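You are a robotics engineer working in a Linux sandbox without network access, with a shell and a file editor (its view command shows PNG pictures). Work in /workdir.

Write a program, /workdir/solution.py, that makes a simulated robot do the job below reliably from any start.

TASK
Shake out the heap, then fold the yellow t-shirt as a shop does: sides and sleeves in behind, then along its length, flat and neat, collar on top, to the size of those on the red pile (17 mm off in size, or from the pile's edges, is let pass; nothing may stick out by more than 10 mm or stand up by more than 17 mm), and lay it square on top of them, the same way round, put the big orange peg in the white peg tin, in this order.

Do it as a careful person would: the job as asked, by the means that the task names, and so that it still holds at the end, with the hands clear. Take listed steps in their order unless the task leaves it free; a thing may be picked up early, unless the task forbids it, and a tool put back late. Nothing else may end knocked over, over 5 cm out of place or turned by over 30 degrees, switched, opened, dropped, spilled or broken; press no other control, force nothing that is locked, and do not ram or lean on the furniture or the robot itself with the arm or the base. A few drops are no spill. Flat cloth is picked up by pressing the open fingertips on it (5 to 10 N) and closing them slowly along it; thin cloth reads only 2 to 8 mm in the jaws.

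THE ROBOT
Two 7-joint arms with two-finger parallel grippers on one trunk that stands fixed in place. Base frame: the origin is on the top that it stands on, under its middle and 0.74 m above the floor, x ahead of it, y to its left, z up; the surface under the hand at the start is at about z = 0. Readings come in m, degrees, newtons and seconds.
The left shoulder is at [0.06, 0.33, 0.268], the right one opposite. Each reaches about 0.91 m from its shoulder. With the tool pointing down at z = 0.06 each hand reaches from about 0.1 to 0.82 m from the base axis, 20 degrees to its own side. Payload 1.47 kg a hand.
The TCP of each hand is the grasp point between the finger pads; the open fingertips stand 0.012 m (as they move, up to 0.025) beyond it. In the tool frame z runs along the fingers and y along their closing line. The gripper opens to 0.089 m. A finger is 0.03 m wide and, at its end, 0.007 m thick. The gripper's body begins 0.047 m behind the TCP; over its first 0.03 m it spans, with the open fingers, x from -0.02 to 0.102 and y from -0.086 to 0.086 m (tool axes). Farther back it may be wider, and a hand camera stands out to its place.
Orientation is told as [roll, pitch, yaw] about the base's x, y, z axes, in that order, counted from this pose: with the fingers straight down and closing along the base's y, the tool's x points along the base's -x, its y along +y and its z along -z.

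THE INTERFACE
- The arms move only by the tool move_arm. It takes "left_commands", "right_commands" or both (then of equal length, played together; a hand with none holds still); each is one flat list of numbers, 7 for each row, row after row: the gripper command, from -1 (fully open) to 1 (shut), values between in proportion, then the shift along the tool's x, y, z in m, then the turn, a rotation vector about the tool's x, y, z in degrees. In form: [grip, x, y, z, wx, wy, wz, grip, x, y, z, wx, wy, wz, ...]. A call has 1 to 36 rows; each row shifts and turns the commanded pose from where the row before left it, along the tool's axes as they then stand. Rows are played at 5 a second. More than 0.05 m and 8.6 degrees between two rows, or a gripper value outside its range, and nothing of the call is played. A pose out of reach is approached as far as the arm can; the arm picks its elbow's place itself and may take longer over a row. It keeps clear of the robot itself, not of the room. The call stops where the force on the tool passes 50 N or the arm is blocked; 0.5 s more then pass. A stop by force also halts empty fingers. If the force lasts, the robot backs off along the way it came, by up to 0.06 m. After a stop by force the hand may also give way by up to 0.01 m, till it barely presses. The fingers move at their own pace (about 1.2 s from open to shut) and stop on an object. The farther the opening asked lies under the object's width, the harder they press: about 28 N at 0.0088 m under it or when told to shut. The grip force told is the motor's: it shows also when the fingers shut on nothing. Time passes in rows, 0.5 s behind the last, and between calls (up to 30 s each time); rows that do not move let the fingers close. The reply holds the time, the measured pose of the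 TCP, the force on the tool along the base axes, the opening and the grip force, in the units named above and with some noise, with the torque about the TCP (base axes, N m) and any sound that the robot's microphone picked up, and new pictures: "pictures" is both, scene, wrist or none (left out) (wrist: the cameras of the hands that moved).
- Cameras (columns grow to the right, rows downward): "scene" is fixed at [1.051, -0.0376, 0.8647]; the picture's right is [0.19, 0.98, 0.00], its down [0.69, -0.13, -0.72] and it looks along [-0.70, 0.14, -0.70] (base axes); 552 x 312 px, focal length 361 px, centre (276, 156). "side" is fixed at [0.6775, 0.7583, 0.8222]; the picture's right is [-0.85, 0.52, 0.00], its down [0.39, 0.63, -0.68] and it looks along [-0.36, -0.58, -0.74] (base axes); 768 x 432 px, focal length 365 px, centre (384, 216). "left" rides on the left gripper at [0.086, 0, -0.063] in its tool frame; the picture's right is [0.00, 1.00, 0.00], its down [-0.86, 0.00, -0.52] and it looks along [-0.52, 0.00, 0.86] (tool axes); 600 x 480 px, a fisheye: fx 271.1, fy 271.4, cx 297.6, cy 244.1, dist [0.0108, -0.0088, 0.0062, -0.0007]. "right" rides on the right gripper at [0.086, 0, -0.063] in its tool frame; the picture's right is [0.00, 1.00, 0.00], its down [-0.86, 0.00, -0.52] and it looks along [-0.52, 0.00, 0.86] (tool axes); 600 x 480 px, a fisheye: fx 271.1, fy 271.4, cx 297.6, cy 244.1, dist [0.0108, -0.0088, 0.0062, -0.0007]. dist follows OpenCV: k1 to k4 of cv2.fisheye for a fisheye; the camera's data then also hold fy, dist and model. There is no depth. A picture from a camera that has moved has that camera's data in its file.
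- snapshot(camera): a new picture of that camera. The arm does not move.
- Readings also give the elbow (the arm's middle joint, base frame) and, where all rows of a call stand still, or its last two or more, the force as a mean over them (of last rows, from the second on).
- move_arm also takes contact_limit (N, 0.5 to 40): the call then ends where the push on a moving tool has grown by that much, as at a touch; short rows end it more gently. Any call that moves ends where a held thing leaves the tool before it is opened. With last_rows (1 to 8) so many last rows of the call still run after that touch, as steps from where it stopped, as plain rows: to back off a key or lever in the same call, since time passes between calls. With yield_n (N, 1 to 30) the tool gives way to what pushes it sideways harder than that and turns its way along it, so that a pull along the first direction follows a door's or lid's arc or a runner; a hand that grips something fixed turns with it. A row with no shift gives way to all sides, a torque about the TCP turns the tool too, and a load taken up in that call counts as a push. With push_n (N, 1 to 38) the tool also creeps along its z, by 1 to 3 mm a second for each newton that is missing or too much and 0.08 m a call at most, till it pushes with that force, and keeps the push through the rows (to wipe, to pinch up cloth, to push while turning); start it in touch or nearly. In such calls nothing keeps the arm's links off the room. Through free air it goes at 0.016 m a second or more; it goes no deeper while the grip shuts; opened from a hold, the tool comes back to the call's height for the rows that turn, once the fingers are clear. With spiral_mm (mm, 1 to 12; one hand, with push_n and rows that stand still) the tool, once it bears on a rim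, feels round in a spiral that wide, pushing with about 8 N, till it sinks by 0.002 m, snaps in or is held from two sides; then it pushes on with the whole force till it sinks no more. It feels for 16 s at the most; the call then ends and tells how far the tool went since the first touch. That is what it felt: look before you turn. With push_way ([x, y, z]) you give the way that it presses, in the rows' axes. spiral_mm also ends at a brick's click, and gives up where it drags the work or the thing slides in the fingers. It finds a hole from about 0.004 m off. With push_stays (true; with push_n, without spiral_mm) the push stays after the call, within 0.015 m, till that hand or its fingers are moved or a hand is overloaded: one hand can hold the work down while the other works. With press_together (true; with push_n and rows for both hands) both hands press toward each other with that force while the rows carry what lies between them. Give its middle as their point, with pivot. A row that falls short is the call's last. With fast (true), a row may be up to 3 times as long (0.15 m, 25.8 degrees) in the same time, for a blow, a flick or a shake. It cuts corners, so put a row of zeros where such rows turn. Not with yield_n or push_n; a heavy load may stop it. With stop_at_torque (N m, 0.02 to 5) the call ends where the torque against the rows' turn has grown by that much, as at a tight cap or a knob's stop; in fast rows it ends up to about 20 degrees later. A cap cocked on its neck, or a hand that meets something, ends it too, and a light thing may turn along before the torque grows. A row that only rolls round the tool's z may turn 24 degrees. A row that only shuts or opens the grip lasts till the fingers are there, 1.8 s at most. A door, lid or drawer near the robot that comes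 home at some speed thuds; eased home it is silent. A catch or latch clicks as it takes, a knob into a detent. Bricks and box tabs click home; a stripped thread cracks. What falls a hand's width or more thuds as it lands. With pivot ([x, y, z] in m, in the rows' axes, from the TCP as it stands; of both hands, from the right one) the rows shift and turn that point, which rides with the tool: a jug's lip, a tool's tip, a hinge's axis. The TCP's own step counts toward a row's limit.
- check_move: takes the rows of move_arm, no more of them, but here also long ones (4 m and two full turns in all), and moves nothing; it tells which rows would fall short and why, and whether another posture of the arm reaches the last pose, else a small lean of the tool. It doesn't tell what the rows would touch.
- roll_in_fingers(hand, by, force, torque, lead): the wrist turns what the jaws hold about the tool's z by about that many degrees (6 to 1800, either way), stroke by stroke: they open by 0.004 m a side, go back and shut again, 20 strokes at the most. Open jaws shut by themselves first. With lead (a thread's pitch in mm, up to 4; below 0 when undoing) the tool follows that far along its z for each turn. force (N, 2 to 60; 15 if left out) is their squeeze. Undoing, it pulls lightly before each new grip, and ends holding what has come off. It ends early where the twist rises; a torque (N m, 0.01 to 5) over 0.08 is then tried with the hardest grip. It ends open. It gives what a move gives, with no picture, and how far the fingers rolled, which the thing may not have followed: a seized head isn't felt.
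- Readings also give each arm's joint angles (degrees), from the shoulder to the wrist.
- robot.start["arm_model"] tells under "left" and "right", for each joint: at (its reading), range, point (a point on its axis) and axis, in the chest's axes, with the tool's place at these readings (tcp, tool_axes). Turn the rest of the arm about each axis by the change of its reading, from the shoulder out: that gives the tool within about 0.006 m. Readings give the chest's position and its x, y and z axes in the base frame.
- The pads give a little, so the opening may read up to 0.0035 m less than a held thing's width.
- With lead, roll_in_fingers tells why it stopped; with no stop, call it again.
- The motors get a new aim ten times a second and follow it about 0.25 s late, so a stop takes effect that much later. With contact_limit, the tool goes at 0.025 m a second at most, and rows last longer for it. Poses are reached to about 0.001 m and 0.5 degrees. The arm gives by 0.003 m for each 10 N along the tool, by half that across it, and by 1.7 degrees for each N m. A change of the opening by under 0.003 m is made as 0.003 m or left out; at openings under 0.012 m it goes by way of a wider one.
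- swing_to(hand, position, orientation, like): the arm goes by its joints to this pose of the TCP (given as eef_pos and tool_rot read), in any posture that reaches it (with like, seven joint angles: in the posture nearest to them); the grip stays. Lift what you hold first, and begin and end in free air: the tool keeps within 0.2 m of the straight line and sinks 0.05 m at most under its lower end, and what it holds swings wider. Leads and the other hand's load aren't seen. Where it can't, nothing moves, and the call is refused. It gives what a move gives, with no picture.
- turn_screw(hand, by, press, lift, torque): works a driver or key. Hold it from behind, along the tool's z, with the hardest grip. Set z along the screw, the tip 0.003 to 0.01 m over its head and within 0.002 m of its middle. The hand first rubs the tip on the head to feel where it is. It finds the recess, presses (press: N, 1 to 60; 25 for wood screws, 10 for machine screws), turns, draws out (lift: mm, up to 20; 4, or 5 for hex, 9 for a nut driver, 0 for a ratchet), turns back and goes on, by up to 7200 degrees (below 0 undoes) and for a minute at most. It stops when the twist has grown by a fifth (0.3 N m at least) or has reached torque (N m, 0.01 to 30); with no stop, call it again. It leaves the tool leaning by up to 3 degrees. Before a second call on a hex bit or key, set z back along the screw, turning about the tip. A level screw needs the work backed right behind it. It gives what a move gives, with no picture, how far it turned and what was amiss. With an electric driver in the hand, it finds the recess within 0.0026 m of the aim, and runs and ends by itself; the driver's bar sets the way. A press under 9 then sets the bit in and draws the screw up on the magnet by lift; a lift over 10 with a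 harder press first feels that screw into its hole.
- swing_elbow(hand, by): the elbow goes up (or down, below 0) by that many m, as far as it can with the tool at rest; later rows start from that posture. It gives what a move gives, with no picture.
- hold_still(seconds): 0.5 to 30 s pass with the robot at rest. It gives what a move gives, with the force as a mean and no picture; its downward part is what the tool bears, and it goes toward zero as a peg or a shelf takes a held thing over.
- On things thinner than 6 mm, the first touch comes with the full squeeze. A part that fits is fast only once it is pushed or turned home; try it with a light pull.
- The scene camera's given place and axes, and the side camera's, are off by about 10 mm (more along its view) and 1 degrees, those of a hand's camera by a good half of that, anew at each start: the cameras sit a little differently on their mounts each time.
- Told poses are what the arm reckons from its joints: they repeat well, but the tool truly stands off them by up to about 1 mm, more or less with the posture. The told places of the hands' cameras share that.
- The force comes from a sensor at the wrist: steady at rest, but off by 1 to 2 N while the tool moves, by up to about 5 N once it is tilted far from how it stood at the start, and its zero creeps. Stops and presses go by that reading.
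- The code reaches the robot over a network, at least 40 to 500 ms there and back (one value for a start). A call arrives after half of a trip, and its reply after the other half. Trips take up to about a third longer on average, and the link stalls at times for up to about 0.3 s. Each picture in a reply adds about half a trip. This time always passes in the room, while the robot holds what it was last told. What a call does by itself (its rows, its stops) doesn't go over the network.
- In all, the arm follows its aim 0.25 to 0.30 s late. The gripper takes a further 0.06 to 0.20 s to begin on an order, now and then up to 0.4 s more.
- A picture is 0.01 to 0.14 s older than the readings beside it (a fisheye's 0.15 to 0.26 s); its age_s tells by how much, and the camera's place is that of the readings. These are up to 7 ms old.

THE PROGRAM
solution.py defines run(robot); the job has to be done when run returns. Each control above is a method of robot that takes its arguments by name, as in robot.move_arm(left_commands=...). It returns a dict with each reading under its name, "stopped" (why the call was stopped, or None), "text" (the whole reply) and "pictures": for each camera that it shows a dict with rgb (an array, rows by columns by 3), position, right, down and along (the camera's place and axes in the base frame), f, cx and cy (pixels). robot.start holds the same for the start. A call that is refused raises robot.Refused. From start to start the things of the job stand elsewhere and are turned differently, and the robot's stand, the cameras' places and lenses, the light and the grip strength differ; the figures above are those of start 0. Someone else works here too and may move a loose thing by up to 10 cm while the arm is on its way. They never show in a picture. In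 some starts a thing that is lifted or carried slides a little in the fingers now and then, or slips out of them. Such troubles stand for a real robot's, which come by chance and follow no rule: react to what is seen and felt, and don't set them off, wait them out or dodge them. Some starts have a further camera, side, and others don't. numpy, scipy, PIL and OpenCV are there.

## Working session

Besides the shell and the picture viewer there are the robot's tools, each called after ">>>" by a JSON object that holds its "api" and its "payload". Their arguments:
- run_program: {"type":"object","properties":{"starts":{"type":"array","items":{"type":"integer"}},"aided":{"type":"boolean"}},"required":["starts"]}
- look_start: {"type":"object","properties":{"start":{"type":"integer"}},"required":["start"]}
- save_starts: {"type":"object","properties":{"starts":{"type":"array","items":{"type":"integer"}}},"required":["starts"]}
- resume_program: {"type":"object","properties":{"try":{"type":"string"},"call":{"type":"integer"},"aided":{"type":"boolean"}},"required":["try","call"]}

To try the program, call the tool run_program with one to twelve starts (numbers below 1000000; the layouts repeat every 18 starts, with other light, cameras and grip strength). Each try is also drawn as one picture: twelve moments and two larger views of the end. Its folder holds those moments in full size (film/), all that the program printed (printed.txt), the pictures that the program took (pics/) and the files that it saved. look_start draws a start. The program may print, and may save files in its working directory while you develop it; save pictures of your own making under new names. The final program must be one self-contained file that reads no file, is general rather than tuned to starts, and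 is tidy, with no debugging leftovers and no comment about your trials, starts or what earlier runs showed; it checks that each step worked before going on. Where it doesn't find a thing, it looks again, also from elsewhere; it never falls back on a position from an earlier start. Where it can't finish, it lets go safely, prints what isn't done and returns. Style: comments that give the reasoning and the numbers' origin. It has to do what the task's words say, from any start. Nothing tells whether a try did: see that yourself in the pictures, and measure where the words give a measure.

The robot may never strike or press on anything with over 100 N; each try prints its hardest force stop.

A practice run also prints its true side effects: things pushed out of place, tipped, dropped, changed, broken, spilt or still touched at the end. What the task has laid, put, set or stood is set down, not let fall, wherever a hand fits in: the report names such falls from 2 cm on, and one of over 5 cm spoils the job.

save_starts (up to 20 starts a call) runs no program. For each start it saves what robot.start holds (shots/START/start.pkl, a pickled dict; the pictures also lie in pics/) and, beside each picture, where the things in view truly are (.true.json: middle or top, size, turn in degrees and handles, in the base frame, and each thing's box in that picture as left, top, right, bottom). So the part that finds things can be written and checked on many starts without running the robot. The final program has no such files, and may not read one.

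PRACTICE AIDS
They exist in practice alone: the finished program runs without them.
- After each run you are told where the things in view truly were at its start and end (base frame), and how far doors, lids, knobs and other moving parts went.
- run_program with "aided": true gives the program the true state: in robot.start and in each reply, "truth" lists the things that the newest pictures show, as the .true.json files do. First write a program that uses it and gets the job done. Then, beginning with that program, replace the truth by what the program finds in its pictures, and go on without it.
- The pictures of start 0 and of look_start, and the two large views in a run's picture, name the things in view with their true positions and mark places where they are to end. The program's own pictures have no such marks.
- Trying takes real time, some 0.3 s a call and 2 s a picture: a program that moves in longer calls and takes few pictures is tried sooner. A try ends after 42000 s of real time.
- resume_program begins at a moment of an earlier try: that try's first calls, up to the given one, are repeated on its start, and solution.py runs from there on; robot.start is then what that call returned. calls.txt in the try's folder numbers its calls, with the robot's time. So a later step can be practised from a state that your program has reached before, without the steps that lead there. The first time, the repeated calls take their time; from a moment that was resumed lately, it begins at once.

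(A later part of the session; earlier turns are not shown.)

```bash
cd /workdir; cat src/p2_vision.py
```

```text
# ---------------------------------------------------------------------------------------------------------
# Seeing. Pictures are redrawn as maps of a level plane. What lies at that height is at the same place in all
# of them and what stands above it is not, so the part that all maps agree on is a thing's outline there.
# ---------------------------------------------------------------------------------------------------------

CAMERA_AT = np.array([0.086, 0.0, -0.063])  # the hand camera's place and axes in the tool frame
CAMERA_AXES = np.array([[0, 1, 0], [-0.856, 0, -0.517], [-0.517, 0, 0.856]]).T


class Grid:
    """A map of the table around a centre, with +x up and +y to the left."""

    def __init__(self, centre, half, cell):
        self.cell, self.corner = cell, np.asarray(centre[:2], float) + half
        self.shape = tuple(int(2 * h / cell) for h in np.broadcast_to(half, 2))

    def points(self, z):
        rows, columns = np.indices(self.shape, dtype=np.float32)
        x, y = self.corner[0] - self.cell * rows, self.corner[1] - self.cell * columns
        return np.stack([x, y, 0 * x + z], axis=-1).astype(np.float32)

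    def places(self, pixels):
        return flat(self.corner - self.cell * np.asarray(pixels, float)[..., ::-1])

    def pixels(self, places):
        return ((self.corner - places[..., :2]) / self.cell)[..., ::-1]


class View:
    """A hand camera's picture, with its errors taken out.

    They are seven numbers: the shift and the turn by which the camera sits off its told place, and its red cast.
    """

    def __init__(self, picture, opening, errors):
        self.picture, self.opening = picture, opening
        told = np.array([picture["right"], picture["down"], picture["along"]], float).T
        self.at = np.array(picture["position"], float) + told @ errors[:3]
        self.axes = told @ Rotation.from_rotvec(errors[3:6]).as_matrix()
        # Clipped highlights have lost their colour, so the balance fades out toward white.
        self.rgb = np.dstack([np.interp(level, [0, 190, 255], [0, 190 * np.exp(errors[6] * share), 255])
                              for level, share in zip(cv2.split(picture["rgb"]), (-0.5, 0, 0.5))]).astype(np.uint8)
        # Usable is the lens's circle above the gripper's body, less the two fingers and their links.
        self.clear = np.zeros(picture["rgb"].shape[:2], np.uint8)
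        cv2.circle(self.clear, (int(picture["cx"]), int(picture["cy"])), 285, 1, -1)
        self.clear[405:] = 0
        end = TIP + 0.006 - tip_rise(opening)
        finger = ((-0.008, end), (0.014, end), (-0.008, -0.035), (0.04, -0.035), (0.06, -0.06))
        for side in SIDES:
            box = np.array([(x, side * (opening / 2 + y), z) for x in (-0.022, 0.022) for y, z in finger])
            shape = self.lens((box - CAMERA_AT) @ CAMERA_AXES).astype(np.int32)
            cv2.fillConvexPoly(self.clear, cv2.convexHull(shape), 0)

    def lens(self, rays):
        """OpenCV's fisheye model; rays more than 80 degrees off the axis go outside the picture."""
        picture, k = self.picture, self.picture["dist"]
        radius = np.hypot(rays[..., 0], rays[..., 1]) + 1e-9
        angle = np.arctan2(radius, rays[..., 2])
        bent = angle * np.polyval([k[3], k[2], k[1], k[0], 1], angle ** 2)
        scale = np.where(angle < 1.4, bent, 10) / radius
        return np.stack([picture["cx"] + picture["f"] * rays[..., 0] * scale,
                         picture["cy"] + picture["fy"] * rays[..., 1] * scale], axis=-1).astype(np.float32)

    def pixels(self, places):
        return self.lens((places - self.at.astype(np.float32)) @ self.axes.astype(np.float32))

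    def onto(self, grid, z):
        """The map of the plane at height z, and where it is seen no flatter than about 25 degrees."""
        places = grid.points(z)
        pixels = self.pixels(places)
        seen = cv2.remap(self.clear, pixels, None, cv2.INTER_NEAREST) > 0
        seen &= np.linalg.norm(places - self.at.astype(np.float32), axis=-1) < 2.3 * (self.at[2] - z)
        return cv2.remap(self.rgb, pixels, None, cv2.INTER_LINEAR), seen


def hsv(rgb):
    """Hue in degrees, saturation and value from 0 to 1, after the picture's grain is smoothed away."""
    return cv2.split(cv2.cvtColor(cv2.GaussianBlur(rgb, (0, 0), 0.7).astype(np.float32) / 255, cv2.COLOR_RGB2HSV))


# The hues' limits lie between neighbours: pile 0 to 11, peg 12 to 30, shirt 37 to 49, table 87 to 159.
def yellow(hue, saturation, value):
    """Sunlight bleaches the shirt and clips its red. Glare on the planks is paler and greener; their shade, olive."""
    least = np.interp(value, [0.45, 0.8, 1.0], [0.45, 0.17, 0.12]) + np.interp(hue, [48, 64], [0, 0.07])
    return (hue > 33) & (hue < np.where(value > 0.95, 64, 56)) & (value > 0.18) & (saturation > least)


def green(hue, saturation, _):
    return (hue > 70) & (hue < 170) & (saturation > 0.04)


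def red(hue, saturation, value):
    return ((hue < 15) | (hue > 335)) & (saturation > 0.3) & (value > 0.18)


def orange(hue, saturation, value):
    return (hue > 8) & (hue < 33) & (saturation > np.interp(value, [0.7, 0.95], [0.38, 0.22])) & (value > 0.18)


def cloth_or_planks(hue, saturation, _):
    """None of what the tin shows: it is white, grey or brown in its own shade, and orange round the peg."""
    return ((hue < 8) | (hue > 40)) & (saturation > np.where(hue > 90, 0.15, 0.45))


def neither_shirt_nor_table(hue, saturation, value):
    return ((hue < 28) | (hue > 172)) & (saturation > 0.4) & (value > 0.18)


def morph(mask, operation, radius):
    kernel = cv2.getStructuringElement(cv2.MORPH_ELLIPSE, (2 * radius + 1, 2 * radius + 1))
    return cv2.morphologyEx(mask.astype(np.uint8), operation, kernel) > 0


def smooth(image, seen, sigma):
    """Blurs the seen part of a map without drawing in the rest."""
    weight = seen.astype(np.float32)
    return cv2.GaussianBlur(image * weight, (0, 0), sigma) / (cv2.GaussianBlur(weight, (0, 0), sigma) + 1e-6)


def agreement(views, grid, z, colour):
    """For each cell, the share of the views that show it in this colour, among those that see it."""
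    votes, voters = np.zeros(grid.shape), np.zeros(grid.shape)
    for view in views:
        rgb, seen = view.onto(grid, z)
        votes += colour(*hsv(rgb)) & seen
        voters += seen
    return votes / np.maximum(voters, 1)


def colour_cast(views, grid):
    """How much redder than blue a camera shows the planks, which in white light have as much of each."""
    colours = np.concatenate([rgb[seen] for rgb, seen in (view.onto(grid, 0.0) for view in views)])
    colours = colours[(colours.min(axis=1) > 20) & (colours.argmax(axis=1) > 0)]
    # The planks' own glare and shade make up a part of what they show, so only 0.8 of it is blamed on the camera.
    return np.clip(0.8 * (np.median(np.log(colours[:, 0] / colours[:, 2])) + 0.03), -0.5, 0.5)


def grain_map(view, grid, blur, stride):
    """Where a view shows the planks, their grain, its slope, and how it drifts as the camera shifts and turns."""
    rgb, seen = view.onto(grid, 0.0)
    seen &= morph(morph(green(*hsv(rgb)), cv2.MORPH_CLOSE, 3), cv2.MORPH_ERODE, 3)
    grain = np.log(rgb[..., 1].astype(np.float32) + 12)
    grain = smooth(grain, seen, blur) - smooth(grain, seen, 2.5 * blur)
    grain /= np.sqrt(smooth(grain ** 2, seen, 5 * blur) + 1e-4)
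    slope = -np.dstack(np.gradient(grain)) / grid.cell
    some = np.s_[::stride, ::stride]
    rays = grid.points(0.0)[some][..., None, :] - view.at
    normals = np.eye(3)[:2] - UP * np.swapaxes(rays[..., :2] / rays[..., 2:], -1, -2)
    drift = np.concatenate([normals @ view.axes, np.cross(rays, normals) @ view.axes], axis=-1)
    return morph(seen, cv2.MORPH_ERODE, int(blur) + 1)[some], grain[some], slope[some], drift


def camera_errors(views, centre):
    """A camera's errors, as View takes them: those at which the table's grain matches in all its views.

    The told place is some 5 mm and 0.5 degrees off, and twice as far along the view, which would cost 10 mm on
    the table. This is a Gauss-Newton fit from coarse to fine, on maps freed of shading, with a weak prior.
    """
    grid = Grid(centre, np.array([0.30, 0.36]), 0.002)
    prior = 10 * np.diag(np.array([0.005, 0.005, 0.012, 0.01, 0.01, 0.01]) ** -2)
    errors = np.r_[np.zeros(6), colour_cast(views, grid)]
    for blur, stride in ((4, 3), (4, 3), (2.5, 2), (2.5, 2), (1.5, 2), (1.5, 2), (1, 2), (1, 1)):
        maps = [grain_map(View(view.picture, view.opening, errors), grid, blur, stride) for view in views]
        effects, misses = [], []
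        for (seen, grain, slope, drift), (seen2, grain2, slope2, drift2) in itertools.combinations(maps, 2):
            both = seen & seen2
            effects.append(np.einsum("ni,nik->nk", (slope + slope2)[both] / 2, (drift - drift2)[both]))
            misses.append((grain - grain2)[both])
        effects, misses = np.concatenate(effects), np.concatenate(misses)
        weighted = effects.T / (1 + (misses / 0.8) ** 2)
        errors[:6] += np.linalg.solve(weighted @ effects + prior, 1.5 * weighted @ misses - prior @ errors[:6])
    return errors


def polyline(corners, spacing):
    """Evenly spaced points along the straight pieces between the corners."""
    corners = np.asarray(corners, float)
    length = np.r_[0, np.cumsum(np.linalg.norm(np.diff(corners, axis=0), axis=1))]
    steps = np.linspace(0, length[-1], max(2, round(length[-1] / spacing) + 1))
    return np.column_stack([np.interp(steps, length, values) for values in corners.T])


class Outline:
    """The edge of a patch on a map, as points 2 mm apart that run anticlockwise."""

    SPACING = 0.002

    def __init__(self, contour, grid):
        points = grid.places(contour[:, 0])
        points = ndimage.gaussian_filter1d(points, 1.5, axis=0, mode="wrap")
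        points = polyline(np.vstack([points, points[:1]]), self.SPACING)[:-1]
        slices = np.cross(points, np.roll(points, -1, axis=0))[:, 2] / 2
        self.centre = slices @ (points + np.roll(points, -1, axis=0)) / 3 / slices.sum()
        self.area = abs(slices.sum())
        self.points = points if slices.sum() > 0 else points[::-1]
        self.normals = unit(np.cross(np.roll(self.points, -3, axis=0) - np.roll(self.points, 3, axis=0), UP))
        self.tree = cKDTree(self.points)

    def distance(self, places):
        return self.tree.query(places)[0]

    def nearest(self, places):
        return self.points[self.tree.query(places)[1]]

    def stretch(self, start, end):
        """The straight line along the points from one index to another, and how far they lie off it on average."""
        points = np.roll(self.points, -start, axis=0)[:(end - start) % len(self.points)]
        line = Frame(points.mean(axis=0), points[len(points) // 2:].mean(axis=0) - points.mean(axis=0))
        return line, np.abs(line.measures(points)[0]).mean()

    def corners(self, leg=0.03):
        """The outward corners as (place, inward direction, turn), judged over legs of this length; at least one."""
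        k = round(leg / self.SPACING)
        before = unit(self.points - np.roll(self.points, k, axis=0))
        after = unit(np.roll(self.points, -k, axis=0) - self.points)
        turn = wrap(azimuth(after) - azimuth(before))
        peaks = (turn >= min(45, turn.max())) & (turn == ndimage.maximum_filter1d(turn, 2 * k + 1, mode="wrap"))
        return [(self.points[i], unit(after[i] - before[i]), turn[i]) for i in np.flatnonzero(peaks)]

    def farthest_corner(self, way):
        """The corner that lies farthest along `way`; a right angle counts for 2 cm more than a blunt one."""
        return max(self.corners(), key=lambda corner: corner[0] @ way + 0.02 * min(corner[2], 90) / 45)[:2]

    def corner_opposite(self, place):
        return max(self.corners(), key=lambda corner: np.linalg.norm(corner[0] - place))[:2]

    def box(self):
        """The smallest rectangle round it, as its centre, its long axis, its length and its width."""
        corners = flat(cv2.boxPoints(cv2.minAreaRect(self.points[:, :2].astype(np.float32))))
        short, long = sorted([corners[1] - corners[0], corners[2] - corners[1]], key=np.linalg.norm)
        return corners.mean(axis=0), unit(long), np.linalg.norm(long), np.linalg.norm(short)

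    def fit(self, model, frame):
        """Slides a frame till the model's (u, v) points lie on the outline; returns it and their misses."""
        for _ in range(15):
            places = frame.place(*model.T)
            miss, nearest = self.tree.query(places)
            normals, pivot = self.normals[nearest], places.mean(axis=0)
            effects = np.column_stack([normals[:, :2], np.cross(places - pivot, normals)[:, 2]])
            weighted = effects.T / (1 + (miss / 0.005) ** 2)
            errors = np.sum((self.points[nearest] - places) * normals, axis=1)
            change = np.linalg.solve(weighted @ effects + np.diag([0.1, 0.1, 0.001]), weighted @ errors)
            turn = Rotation.from_rotvec(UP * change[2])
            frame = Frame(pivot + turn.apply(frame.origin - pivot) + flat(change), turn.apply(frame.down))
        return frame, self.distance(frame.place(*model.T))


def outlines(mask, grid, least_area):
    """The patches of a mask, largest first."""
    contours, _ = cv2.findContours(mask.astype(np.uint8), cv2.RETR_EXTERNAL, cv2.CHAIN_APPROX_NONE)
    found = [Outline(c, grid) for c in contours if cv2.contourArea(c) * grid.cell ** 2 > least_area]
    return sorted(found, key=lambda outline: -outline.area)


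class Frame:
    """A shirt's own measures: v runs from the collar's points down its length, u across it."""

    def __init__(self, origin, down):
        self.origin, self.down = flat(origin), unit(flat(down))
        self.across = np.cross(UP, self.down)

    def place(self, u, v):
        return self.origin + np.multiply.outer(u, self.across) + np.multiply.outer(v, self.down)

    def measures(self, places):
        return (places - self.origin) @ self.across, (places - self.origin) @ self.down


class Table:
    """The top's outline: the hull of the green planks, which also spans their sunlit and covered parts."""

    def __init__(self, views):
        grid = Grid([0.4, 0.0], np.array([0.55, 1.1]), 0.004)
        planks = morph(agreement(views, grid, 0.0, green) > 0.6, cv2.MORPH_CLOSE, 3)
        found = outlines(morph(planks, cv2.MORPH_OPEN, 2), grid, 0.2)
        if not found:
            raise Setback("the table is not in sight")
        self.corners = flat(cv2.boxPoints(cv2.minAreaRect(found[0].points[:, :2].astype(np.float32))))
        self.far_edge = np.sort(self.corners[:, 0])[2]

    def patches(self, views, grid, z, colour, least_area, share=0.85, beyond=0.0):
        """The outlines of one colour at height z, leaving out the floor and the wood past the table's edge."""
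        top = np.zeros(grid.shape, np.uint8)
        corners = self.corners + np.sign(self.corners - self.corners.mean(axis=0)) * beyond
        cv2.fillConvexPoly(top, grid.pixels(corners).round().astype(np.int32), 1)
        mask = (agreement(views, grid, z, colour) > share) & (top > 0)
        return outlines(morph(morph(mask, cv2.MORPH_CLOSE, 2), cv2.MORPH_OPEN, 2), grid, least_area)


# The t-shirt as it lies flat: its length, the width of its hem, and its top edge from shoulder to shoulder.
SHIRT_LENGTH, HEM_WIDTH = 0.42, 0.318
SHOULDERS = polyline([(-0.135, 0.047), (-0.051, 0), (-0.028, 0.011), (0, 0.014),
                      (0.028, 0.011), (0.051, 0), (0.135, 0.047)], 0.005)
# A sleeve with its tip at the origin: from the underarm round the cuff and along the shoulder to the collar.
SLEEVE = polyline([(0.107, 0.03), (0.10, 0), (0, 0), (-0.007, 0.07), (0.006, 0.222), (0.04, 0.26), (0.06, 0.31)], 0.008)
PILE_RIM = 0.007  # a finger meets the pile this far outside the outline that shows from above
PILE_TOP = 0.042  # two folded shirts of 21 mm
TIN_RADIUS, TIN_HEIGHT = 0.046, 0.06
PEG_LENGTH, PEG_HEIGHT = 0.068, 0.016


def find_hem(outline):
    """The hem's corners, left one first, and the way up the shirt; None if no edge passes for the hem.

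    No other edge of the shirt is a third of a metre long with a straight side square to it at both ends. The
    sides are judged over 0.12 m, and the 24 mm next to a corner are left out, as it may be tucked under.
    """
    corners = [outline.tree.query(corner[0])[1] for corner in outline.corners()]
    skip, side = round(0.024 / outline.SPACING), round(0.12 / outline.SPACING)
    for a, b in itertools.permutations(corners, 2):
        if not 0.75 < (b - a) % len(outline.points) * outline.SPACING / HEM_WIDTH < 1.25:
            continue
        (first, hem, second), misses = zip(*(outline.stretch(*ends) for ends in (
            (a - side, a - skip), (a + skip, b - skip), (b + skip, b + side))))
        inward = unit(second.down - first.down)
        # A shirt laid by its sleeves trails away from the robot, so only a hem within 28 degrees of that counts.
        if (max(misses) > 0.006 or angle_between(-first.down, second.down) > 20
                or angle_between(hem.across, inward) > 16 or inward[0] > -0.88):
            continue
        ends = [line.place(0, -hem.measures(line.origin)[0] / (line.down @ hem.across)) for line in (first, second)]
        if 0.85 < np.linalg.norm(ends[0] - ends[1]) / HEM_WIDTH < 1.12:
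            return np.array(sorted(ends, key=lambda end: -end[1])), inward
    return None


def likeliest_sleeve(outline):
    """Among the corners that trail behind the edge by which the shirt was laid, the one most like a sleeve's tip."""
    def misfit(corner):
        place, inward, _ = corner
        fits = [outline.fit(SLEEVE * (side, 1), Frame(place, heading(azimuth(inward) - 45 * side))) for side in SIDES]
        return min(np.minimum(miss, 0.015).mean() + (np.linalg.norm(frame.origin - place) > 0.025) for frame, miss in fits)

    trailing = [corner for corner in outline.corners() if corner[0][0] > outline.points[:, 0].min() + 0.08]
    return min(trailing, key=misfit)[:2] if trailing else outline.farthest_corner(heading(0))


def find_flat_shirt(outline, hem):
    """The shirt's frame if it lies flat: collar and shoulders whole, square to the sides and at full length."""
    corners, inward = hem
    middle = corners.mean(axis=0)
    along = Frame(middle, np.sum(corners - outline.nearest(corners + 0.15 * inward), axis=0))
    u, v = along.measures(outline.points)
    top, miss = outline.fit(SHOULDERS, Frame(along.place(0, v[np.abs(u) < 0.08].min()), along.down))
    shirt = Frame(top.origin, middle - top.origin)
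    skew = max(angle_between(way, shirt.down) for way in (top.down, along.down))
    whole = abs(np.linalg.norm(middle - top.origin) / SHIRT_LENGTH - 1) < 0.09
    return shirt if whole and skew < 7 and miss.mean() < 0.005 and miss.max() < 0.02 else None


def shows_front(views, shirt):
    """Whether the front's deep neckline, a thin dark seam 0.12 m wide and 0.07 m deep, is on top.

    The best fitting arc is scored in units of the cloth's own mottle: the front gives about 2, the back 1.
    """
    t = np.linspace(-0.85, 0.85, 60)
    arcs = np.array([shirt.place(shift + 0.06 * t, depth - (depth - 0.012) * np.abs(t) ** power)
                     for shift in np.linspace(-0.008, 0.008, 9) for depth in np.linspace(0.06, 0.078, 13)
                     for power in (1.5, 2, 2.5)]) + UP * 0.004
    across = np.cross(UP, unit(np.gradient(arcs, axis=1)))
    scores = []
    for view in views:
        light = cv2.GaussianBlur(np.log(view.picture["rgb"].sum(axis=-1, dtype=np.float32) + 30), (0, 0), 0.6)
        left, seam, right = (cv2.remap(light, view.pixels(arcs + step * across), None, cv2.INTER_LINEAR)
                             for step in (-0.003, 0, 0.003))
        dark = (left + right) / 2 - seam
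        scores.append(np.clip(dark / (np.median(np.abs(dark)) + 1e-4), -3, 3).mean(axis=1).max())
    return np.mean(scores) > 1.6


class Packet:
    """A folded shirt: its frame with the origin amid the collar end, its size and its middle."""

    def __init__(self, outline, down=None, rim=0.0):
        centre, axis, length, _ = outline.box()
        if down is None:
            collar = SHOULDERS[np.abs(SHOULDERS[:, 0]) < 0.075]
            down = min((axis, -axis), key=lambda way: outline.fit(
                collar, Frame(centre - way * length / 2, way))[1].mean())
        if abs(axis @ down) < 0.7:
            axis = np.cross(axis, UP)
        frame = Frame(centre, axis * np.sign(axis @ down))
        # The two long sides give a finer direction than the box, which any one bump tilts.
        for _ in range(2):
            u, v = frame.measures(outline.points)
            sides = [(side * u > 0.04) & (np.abs(v - 0.01) < 0.07) for side in SIDES]
            if min(side.sum() for side in sides) < 5:
                raise Setback("what should be a folded shirt has no straight sides")
            slope, middle = np.mean([np.polyfit(v[side], u[side], 1) for side in sides], axis=0)
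            frame = Frame(frame.place(middle, 0), frame.down + slope * frame.across)
        u, v = frame.measures(outline.points)
        half, end = np.median(np.abs(u[sides[0] | sides[1]])), np.median(v[(v > 0) & (np.abs(u) < 0.07)])
        self.outline, self.frame = outline, Frame(frame.place(0, v.min() - rim), frame.down)
        self.width, self.length = 2 * (half + rim), end - v.min() + 2 * rim
        self.pose = Frame(self.frame.place(0, self.length / 2), frame.down)
        self.sticks_out = max(np.abs(u).max() - half, v.max() - end)
        # The outline shows about 2 mm more than the cloth's extremes, which are thin.
        self.extent = np.array([np.ptp(u), np.ptp(v)]) - 0.002

    def size_miss(self, other):
        return np.abs(np.array([(self.width, self.length), self.extent]) - (other.width, other.length)).max()

    def beyond(self, places):
        """How far these places lie outside its rectangle."""
        u, v = self.pose.measures(places)
        return np.maximum(np.abs(u) - self.width / 2, np.abs(v) - self.length / 2)

    def edge_miss(self, other):
        """How far at worst its edges lie from the other's: at one of its four corners, or anywhere outward."""
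        across, along = np.array([-0.5, 0.5, -0.5, 0.5]), np.array([0, 0, 1, 1])
        u, v = other.frame.measures(self.frame.place(across * self.width, along * self.length))
        return max(np.abs([u - across * other.width, v - along * other.length]).max(),
                   other.beyond(self.outline.points).max())


def find_tin(views, grid, table):
    """The tin's middle, where a disc ends in a round, bright rim at the tin's height; None if there is none.

    The rim scores the share of it at which the light falls off outward: 0.6 to 0.9, and anything else under 0.5.
    """
    reach = int((TIN_RADIUS + 0.006) / grid.cell)
    spokes = np.mgrid[-reach:reach + 1, -reach:reach + 1] * grid.cell
    radius = np.hypot(*spokes) + 1e-9
    ring, disc = np.exp(-((radius - TIN_RADIUS) / 0.002) ** 2), 1.0 * (radius < TIN_RADIUS)
    rim, voters = np.zeros(grid.shape), np.zeros(grid.shape)
    for view in views:
        rgb, seen = view.onto(grid, TIN_HEIGHT)
        # White differs most from the green planks in red.
        slope = np.gradient(cv2.GaussianBlur(np.log(rgb[..., 0] + 20.0), (0, 0), 0.8))
        slope /= np.hypot(*slope) + 0.03
        whole = cv2.filter2D(1.0 * seen, -1, ring / ring.sum()) > 0.97
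        rim -= whole * sum(cv2.filter2D(s, -1, ring / ring.sum() * spoke / radius) for s, spoke in zip(slope, spokes))
        voters += whole
    dyed = cv2.filter2D(agreement(views, grid, TIN_HEIGHT, cloth_or_planks), -1, disc / disc.sum())
    # The arms' own feet, which are white and round too, stand behind x = 0.15.
    points = grid.points(0.0)
    on_table = ((points[..., :2] > table.corners.min(axis=0)[:2] + 0.03)
                & (points[..., :2] < table.corners.max(axis=0)[:2] - 0.03)).all(axis=-1) & (points[..., 0] > 0.17)
    score = rim / np.maximum(voters, 1) * (dyed < 0.5) * on_table
    best = np.unravel_index(score.argmax(), grid.shape)
    return grid.places(best[::-1]) if score[best] > 0.5 else None


def find_peg(views, grid, table):
    """The peg's middle and long axis; None if nothing orange has its size. The floor behind the robot is orange too."""
    for outline in table.patches(views, grid, PEG_HEIGHT * 0.75, orange, 0.0003, share=0.6, beyond=-0.008):
        centre, axis, length, width = outline.box()
        if abs(length - PEG_LENGTH) < 0.02 and 0.009 < width < 0.034 and centre[0] > 0.03:
            return centre, axis
    return None


def holds_peg(views, tin):
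    """Whether the tin's floor shows the peg's strong orange; empty, it is no more than a dull brown."""
    grid = Grid(tin, 0.034, 0.001)
    share = agreement(views, grid, PEG_HEIGHT, lambda hue, saturation, _: (hue < 36) & (saturation > 0.6))
    return share[np.linalg.norm(grid.points(0.0) - tin, axis=-1) < 0.034].mean() > 0.1
```

```bash
cd /workdir; sed -n 1,340p src/p3_job.py
```

```text
# ---------------------------------------------------------------------------------------------------------
# The job.
# ---------------------------------------------------------------------------------------------------------

LEFTWARD = np.array([0.0, 1.0, 0.0])
PAIR = column(SIDES) * LEFTWARD  # from a point midway between the hands to the left one and to the right one
SLEEVE_DRAG = 0.10
SHOULDER_LIFT = 0.07
SLEEVE_ENDS = (0.012, 0.02)
COLLAR_PINCH = (0.075, 0.033)
END_LEAN = 15
CARRY_PINCH = (0.064, 0.028)
CARRY_LEAN = 15
CARRY_HEIGHTS = (0.0005, 0.008)
NARROWER = 0.020
TAPER = 0.015
ROUNDS = 16
SQUARE_GAP = 0.035
SQUARE_IN = 0.005
FOLDING_TRIES = 4
LATE = 1500
SIDE_HEIGHTS = (-0.001, 0.0015)
COLLAR_HEIGHTS = (0.0005, 0.003)
# The task's tolerances, less 2 mm for what the cameras may be off.
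SIZE_LEEWAY, STICKING_LEEWAY = 0.015, 0.010


class Job:
    def __init__(self, robot):
        self.arms = Arms(robot)
        self.errors = {hand: np.zeros(7) for hand in BOTH}  # of the cameras
        self.table = None
        self.lane = 0.0  # the y of the free strip of table on which the shirt is worked
        self.roomy_side = self.first_side = 1
        self.last_seen = {}
        self.views = []  # the newest pair of views
        self.touched = self.fetched = self.stacked = False
        self.pile = None  # as last measured
        self.pile_home = None  # where it belongs
        self.last_try = False
        self.flaws = []

    def attempt(self, step, tries):
        """Runs a step till it comes off; returns whether it did."""
        for left in reversed(range(tries)):
            try:
                step()
                return True
            except Setback as setback:
                print(f"{'Trying again' if left else 'Giving up'}, since {setback}.")
                self.let_go()
        return False

    # ----- looking -----

    def look(self, move):
        """Plays a move and takes a picture with each of its hands; two still rows let the pictures catch up."""
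        pictures = move.wait(2).play(pictures="wrist", rows_a_call=30)["pictures"]
        return [View(pictures.get(hand) or self.arms.call("snapshot", camera=hand)["pictures"][hand],
                     self.arms.opening(hand), self.errors[hand]) for hand in move.hands]

    def survey(self):
        """Turns both cameras round above the table, to calibrate them and to see where things are."""
        # Yaw, lean toward the camera's side, and place of the left hand; the right one mirrors it.
        tour = ((140, 10, (0.36, 0.28, 0.275)), (90, 20, (0.36, 0.29, 0.275)), (0, 20, (0.33, 0.28, 0.275)),
                (-80, 10, (0.36, 0.28, 0.215)), (45, 15, (0.41, 0.20, 0.18)))
        views = []
        for yaw, lean, place in tour:
            places, yaws = np.array(place) * [[1, 1, 1], [1, -1, 1]], SIDES * yaw
            if not views:
                for k in (1, 0):
                    self.arms.swing(BOTH[k], places[k], yaws[k], lean * heading(yaws[k]))
            views.append(self.look(self.arms.move(*BOTH).to(places, yaws, lean * heading(yaws), OPEN)))
        self.take_stock(views)

    def take_stock(self, pairs):
        views = []
        for hand, own in zip(BOTH, zip(*pairs)):
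            self.errors[hand] = camera_errors(own, [0.38, 0.22 * SIDE[hand]])
            views += [View(view.picture, view.opening, self.errors[hand]) for view in own]
        self.table = Table(views)
        grid = Grid([0.4, 0.0], np.array([0.4, 0.9]), 0.002)
        for name, colour, z in (("shirt", yellow, 0.02), ("pile", red, PILE_TOP)):
            for outline in self.table.patches(views, grid, z, colour, 0.008, share=0.6)[:1]:
                self.last_seen[name] = outline.centre
        peg, tin = find_peg(views, grid, self.table), find_tin(views, grid, self.table)
        others = [o.points for o in self.table.patches(views, grid, 0.02, neither_shirt_nor_table, 0.002, 0.7, -0.01)]
        if peg is not None:
            self.last_seen["peg"] = peg[0]
            others.append(peg[0] + 0.02 * PAIR)
        if tin is not None:
            self.last_seen["tin"] = tin
            others.append(tin + TIN_RADIUS * PAIR)
        # The shirt and a finger beside its sleeve need 0.26 m to either side. Both hands reach best in the
        # middle, so the lane keeps near it.
        taken = np.concatenate(others + [self.table.corners])
        taken = taken[(taken[:, 0] > 0.1)][:, 1]
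        lanes = np.linspace(-0.165, 0.165, 67)
        room = np.abs(taken - lanes[:, None]).min(axis=1)
        self.lane = lanes[np.argmax(np.minimum(room, 0.26) - 0.1 * np.abs(lanes))]
        self.roomy_side = -1 if min(taken - self.lane, key=abs) > 0 else 1

    def part(self):
        """Takes hands that are close together, or crossed, straight back toward their own sides."""
        move = self.arms.move(*BOTH)
        apart = move.tip[0, 1] - move.tip[1, 1]
        if apart < 0.15:
            move.by((0.2 - apart) / 2 * PAIR + UP * 0.03, lean=0 * UP).play()

    def alone(self, hand, room=0.33):
        """A move for one hand, after the other has gone out of the way."""
        self.part()
        other = BOTH[hand == "left"]
        side = SIDE[other]
        aside = np.array([0.36, side * max(side * self.lane + room, 0.3), 0.26])
        move = self.arms.move(other)
        if np.linalg.norm(move.tip - aside) > 0.03:
            move.to(aside, 90 * side, 0 * UP, OPEN).play()
        return self.arms.move(hand)

    def views_of(self, spot):
        """Two views from above a spot: by both hands over the lane, else one after the other by the nearer hand."""
        spot = np.array([np.clip(spot[0], 0.24, self.table.far_edge - 0.17), spot[1], 0.26])
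        if abs(spot[1] - self.lane) < 0.13 and not self.holding():
            self.part()
            self.views = self.look(self.arms.move(*BOTH).to(spot + 0.11 * PAIR, 90 * SIDES, 0 * UP, OPEN))
        else:
            hand = (self.holding() or [BOTH[int(spot[1] < self.lane)]])[0]
            gap = None if self.holding() else OPEN
            outward = SIDE[hand] * LEFTWARD
            move = self.alone(hand)
            # The camera looks 31 degrees inward from the fingers, so this lean has it look nearly straight down.
            self.views = (self.look(move.to(spot - 0.02 * outward, 90 * SIDE[hand], 22 * outward, gap))
                          + self.look(move.to(spot - 0.09 * outward + [0.03, 0, -0.04], lean=30 * outward)))
        for hand in BOTH:
            self.arms.raise_elbow(hand)
        return self.views

    def search(self, name, find):
        """Finds a thing where it was last seen, or else anywhere on the table, and measures it from right above.

        `find` takes the views and a map round their spot, and gives the thing's place and its measures, or None.
        """
        sweep = [np.array([x, self.lane + y, 0.0]) for y in (0.0, -0.25, -0.45, 0.25, 0.45) for x in (0.3, 0.5)]
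        for spot in [self.last_seen.get(name, sweep[0])] + sweep:
            for _ in range(3):
                found = find(self.views_of(spot), Grid(spot, np.array([0.36, 0.42]), 0.0015))
                if found is None:
                    break
                self.last_seen[name] = found[0]
                if np.linalg.norm(flat(found[0] - spot)) < 0.13:
                    return found[1]
                spot = found[0]
        raise Setback(f"the {name} is not in sight")

    def find_patch(self, name, colour, z):
        def find(views, grid):
            found = self.table.patches(views, grid, z, colour, 0.008, beyond=-0.004 if name == "shirt" else 0.01)
            return (found[0].centre, found[0]) if found else None
        return self.search(name, find)

    def find_shirt(self, z=0.004):
        return self.find_patch("shirt", yellow, z)

    # ----- handling -----

    def yaw_for(self, hand, place, closing, liked):
        """A yaw at which the fingers close about along `closing`, with the camera short of the table's far edge."""
        exact = wrap(azimuth(closing) + 90, 180) + np.array([-180, 0, 180])
        yaws = within_turn(hand, place, exact)
        too_far = (place[0] + 0.12 * heading(yaws)[:, 0] > self.table.far_edge) & (abs(place[1] - self.lane) > 0.24)
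        return yaws[np.argmin(np.abs(yaws - exact) + 0.1 * np.abs(yaws - liked) + 100 * too_far)]

    def take(self, move, edges, inward, liked, rows_a_call=ROWS_A_CALL, **options):
        """Pinches the edges and lifts them a little; a hand that comes up empty tries once more, farther in."""
        edges, inward = np.broadcast_arrays(np.atleast_2d(edges), inward)
        # Where the outer finger would come down on the pile, the cloth is pinched farther in.
        for _ in range(5):
            edges = edges + 0.01 * inward * column(self.pile.beyond(edges - 0.02 * inward) < 0.02)
        inward, leans = map(np.array, zip(*map(stance, move.hands, edges, inward)))
        if np.linalg.norm(edges[0] - edges[-1]) < 0.2:
            # Side by side the hands have to lean alike, or their wrists would meet.
            most = np.linalg.norm(leans, axis=1).argmax()
            inward[:], leans[:] = inward[most], leans[most]
        yaws = [self.yaw_for(*one) for one in zip(move.hands, edges, inward, np.resize(liked, len(edges)))]
        move.pinch(edges, inward, yaws, leans, **options).by(UP * 0.006).play(rows_a_call=rows_a_call)
        for k, hand in enumerate(move.hands):
            if hand not in self.holding():
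                again = self.arms.move(hand).pinch(edges[k] + 0.008 * inward[k], inward[k], yaws[k], leans[k], **options)
                again.by(UP * 0.006).play(rows_a_call=rows_a_call)
        move.restart()
        return move.check_hold()

    def holding(self):
        gap = self.arms.gap
        return [hand for hand in BOTH if gap[hand] < 0.02 and self.arms.opening(hand) > 1.3 * gap[hand] + 0.001]

    def let_go(self):
        """Sets down what is held, opens and lifts the hands; whatever part of that fails, the rest is still done."""
        with contextlib.suppress(Setback):
            if self.holding():
                move = self.arms.move(*self.holding())
                if move.tip[:, 2].max() > 0.03:
                    move.to(np.maximum(move.tip, [-1, -1, 0.09]))
                    move.by(flat(np.array([0.42, self.lane, 0]) - move.tip.mean(axis=0)))
                    move.to(flat(move.tip) + UP * 0.07, lean=0 * UP).play(rows_a_call=5)
                    move.to(flat(move.tip) + UP * 0.003).play(rows_a_call=1, contact_limit=4)
        with contextlib.suppress(Setback):
            move = self.arms.move(*BOTH)
            move.by(UP * 0.006, gap=[max(self.arms.gap[hand], 0.035) for hand in BOTH]).wait(2).play()
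        for hands in (BOTH, BOTH[:1], BOTH[1:]):
            with contextlib.suppress(Setback):
                move = self.arms.move(*hands)
                if move.tip[:, 2].min() < 0.14:
                    move.to(np.maximum(move.tip, [-1, -1, 0.15])).play()

    def insist(self, good, flaw):
        """A flaw in the work has it begun anew; on the last try the work goes on, and the flaw is told at the end."""
        if not good and not self.last_try:
            raise Setback(flaw)
        if not good:
            self.flaws.append(flaw)

    # ----- shaking out -----

    def pull_taut(self, move, x, z, most):
        """Lifts what both hands hold and parts them till it pulls; returns half of the span that just holds it."""
        half = np.linalg.norm(move.tip[0] - move.tip[1]) / 2
        middle = np.array([x, self.lane, z])
        if half < most - 0.012:
            move.to(middle + (half - 0.003) * PAIR).play()
            move.to(middle + most * PAIR, step=0.005).play(contact_limit=2)
            # The stop comes a quarter of a second late, which is 6 mm for each hand.
            half = np.linalg.norm(move.check_hold().tip[0] - move.tip[1]) / 2 - 0.006
        move.to(middle + half * PAIR)
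        return half

    def shake(self, corner, inward):
        """Lifts the shirt by a corner, shakes it and lays it across the lane; returns the side of its lowest part."""
        # Beyond y = -0.25 the left arm would have to pass over the right one's foot.
        hand = BOTH[int(corner[1] < -0.25)]
        outward = SIDE[hand] * LEFTWARD
        move = self.take(self.alone(hand, room=0.52), corner, inward, 0, rows_a_call=7, inside=0.035, above=0.15)
        self.touched = True
        middle = self.last_seen["shirt"] = np.array([0.41, self.lane + 0.015 * self.roomy_side, 0])
        move.by([-0.03, 0, 0.24]).to(middle + 0.08 * outward + UP * 0.53, 0, 0 * UP).play(rows_a_call=5)
        jerk = 0.04 * outward + UP * 0.07
        for _ in range(2):
            move.by(-jerk, step=0.09).wait().by(jerk, step=0.09).wait().play(fast=True)
        move.check_hold().to(middle + 0.2 * outward + UP * 0.52).wait(2)
        for back, aside, z in ((0, 0.17, 0.42), (0.01, -0.05, 0.195), (0.02, -0.21, 0.012)):
            move.to(middle + aside * outward + [-back, 0, z])
        move.release(-outward).play(rows_a_call=8)
        return SIDE[hand]

    def lay_by_ends(self, *ends):
        """Stretches the shirt between two corners and drags it onto the table, so the rest trails behind them."""
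        corners, inward = map(np.array, zip(*sorted(ends, key=lambda end: -end[0][1])))
        if corners[0, 1] - corners[1, 1] < 0.15:
            raise Setback("the shirt's ends lie too close together")
        move = self.take(self.arms.move(*BOTH), corners, inward, 0, inside=0.03)
        self.last_seen["shirt"] = np.array([0.4, self.lane, 0])
        move.by(UP * 0.03).to(flat(move.tip) + UP * 0.15, 0, 0 * UP)
        half = self.pull_taut(move, 0.48, 0.34, 0.23)
        far = min(0.64, self.table.far_edge + 0.01)
        # The lowest edge hangs 0.31 m down. It has to land while it travels, or it rolls under.
        for x, z in ((far, 0.335), (far - 0.07, 0.28), (0.33, 0.07), (0.27, 0.025)):
            move.to(np.array([x, self.lane, z]) + half * PAIR)
        move.wait().release(PAIR).play()

    def lay_by_hem(self, outline, corners, inward):
        """Hangs the shirt by its hem, so that the collar falls open, and lays it down with the collar nearest."""
        edges = outline.nearest(corners - 0.021 * column(SIDES) * unit(corners[0] - corners[1]))
        move = self.take(self.arms.move(*BOTH), edges, inward, 90 * SIDES, inside=0.026)
        hang = SHIRT_LENGTH - 0.02
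        collar = min(0.625, self.table.far_edge - 0.012) - SHIRT_LENGTH
        self.last_seen["shirt"] = np.array([collar + 0.2, self.lane, 0])
        half = np.linalg.norm(edges[0] - edges[1]) / 2
        move.to(np.array([0.40, self.lane, 0.19]) + half * PAIR, 90 * SIDES, 0 * UP)
        half = self.pull_taut(move, 0.28, hang + 0.04, HEM_WIDTH / 2 - 0.005)
        # Touching down 3 cm too near has the whole shirt dragged by that much, which draws it smooth.
        move.to(np.array([collar - 0.035, self.lane, hang + 0.04]) + half * PAIR).wait(2)
        for x, z in ((collar - 0.025, hang), (collar + hang - 0.075, 0.04)):
            move.to(np.array([x, self.lane, z]) + half * PAIR)
        move.to(np.array([collar + hang, self.lane, 0.006]) + half * PAIR, step=0.03)
        move.wait().release(heading(0)).play()

    def spread(self):
        """Shakes the shirt out till it lies flat on its front, collar nearest; returns its frame and outline.

        Hung by any corner, its lowest point is a sleeve's tip or a corner of the hem. Two such points are
        stretched out, which brings the other sleeve to light; laid by both sleeves it shows its hem.
        """
        # The heap is taken from its far right, where the post behind it is out of the way.
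        way, last, lowest, lays = -110 if self.touched else -72, None, 1, 0
        for _ in range(ROUNDS):
            try:
                outline = self.find_shirt()
                hem = last in ("ends", "hem") and find_hem(outline)
                shirt = last == "hem" and hem and find_flat_shirt(outline, hem)
                if shirt and abs(azimuth(shirt.down)) < 20:
                    if not shows_front(self.views, shirt):
                        return shirt, outline
                    # Shaken by the hem's left corner, its right sleeve comes to lie at the left, which turns it over.
                    way, last = 45, None
                if last == "ends" and hem:
                    last = "hem"
                    self.lay_by_hem(outline, *hem)
                elif last == "ends" and lays < 4:
                    lays += 1
                    sleeve = likeliest_sleeve(outline)
                    self.lay_by_ends(sleeve, outline.corner_opposite(sleeve[0]))
                elif (last == "hem" and lays < 4) or (last == "shake" and np.ptp(outline.points[:, 1]) > 0.41):
                    ways = (100, -100) if last == "hem" else (75 * lowest, -90 * lowest)
                    last, lays = "ends", lays + 1
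                    self.lay_by_ends(*(outline.farthest_corner(heading(angle)) for angle in ways))
                else:
                    # Shorter than 0.41 m after a shake, it was held in folds; its lowest part is a better hold.
                    hold = (likeliest_sleeve(outline) if last == "ends" else
                            outline.farthest_corner(heading(90 * lowest if last == "shake" else way)))
                    lowest = self.shake(*hold)
                    way, last, lays = -110, "shake", 0
            except Setback as setback:
                print(f"Shaking again, since {setback}.")
                self.let_go()
                way, last = way - 25, None
        raise Setback("the shirt would not lie flat")

    def find_flat(self):
        outline = self.find_shirt()
        hem = find_hem(outline)
        shirt = hem and find_flat_shirt(outline, hem)
        if not shirt:
            raise Setback("the shirt no longer lies flat")
        return shirt, outline

    def sleeve(self, shirt, outline, side):
        u, v = shirt.measures(outline.points)
        return outline.points[np.argmax(np.where((v > 0.09) & (v < 0.17), side * u - 0.2 * v, -1))]
```

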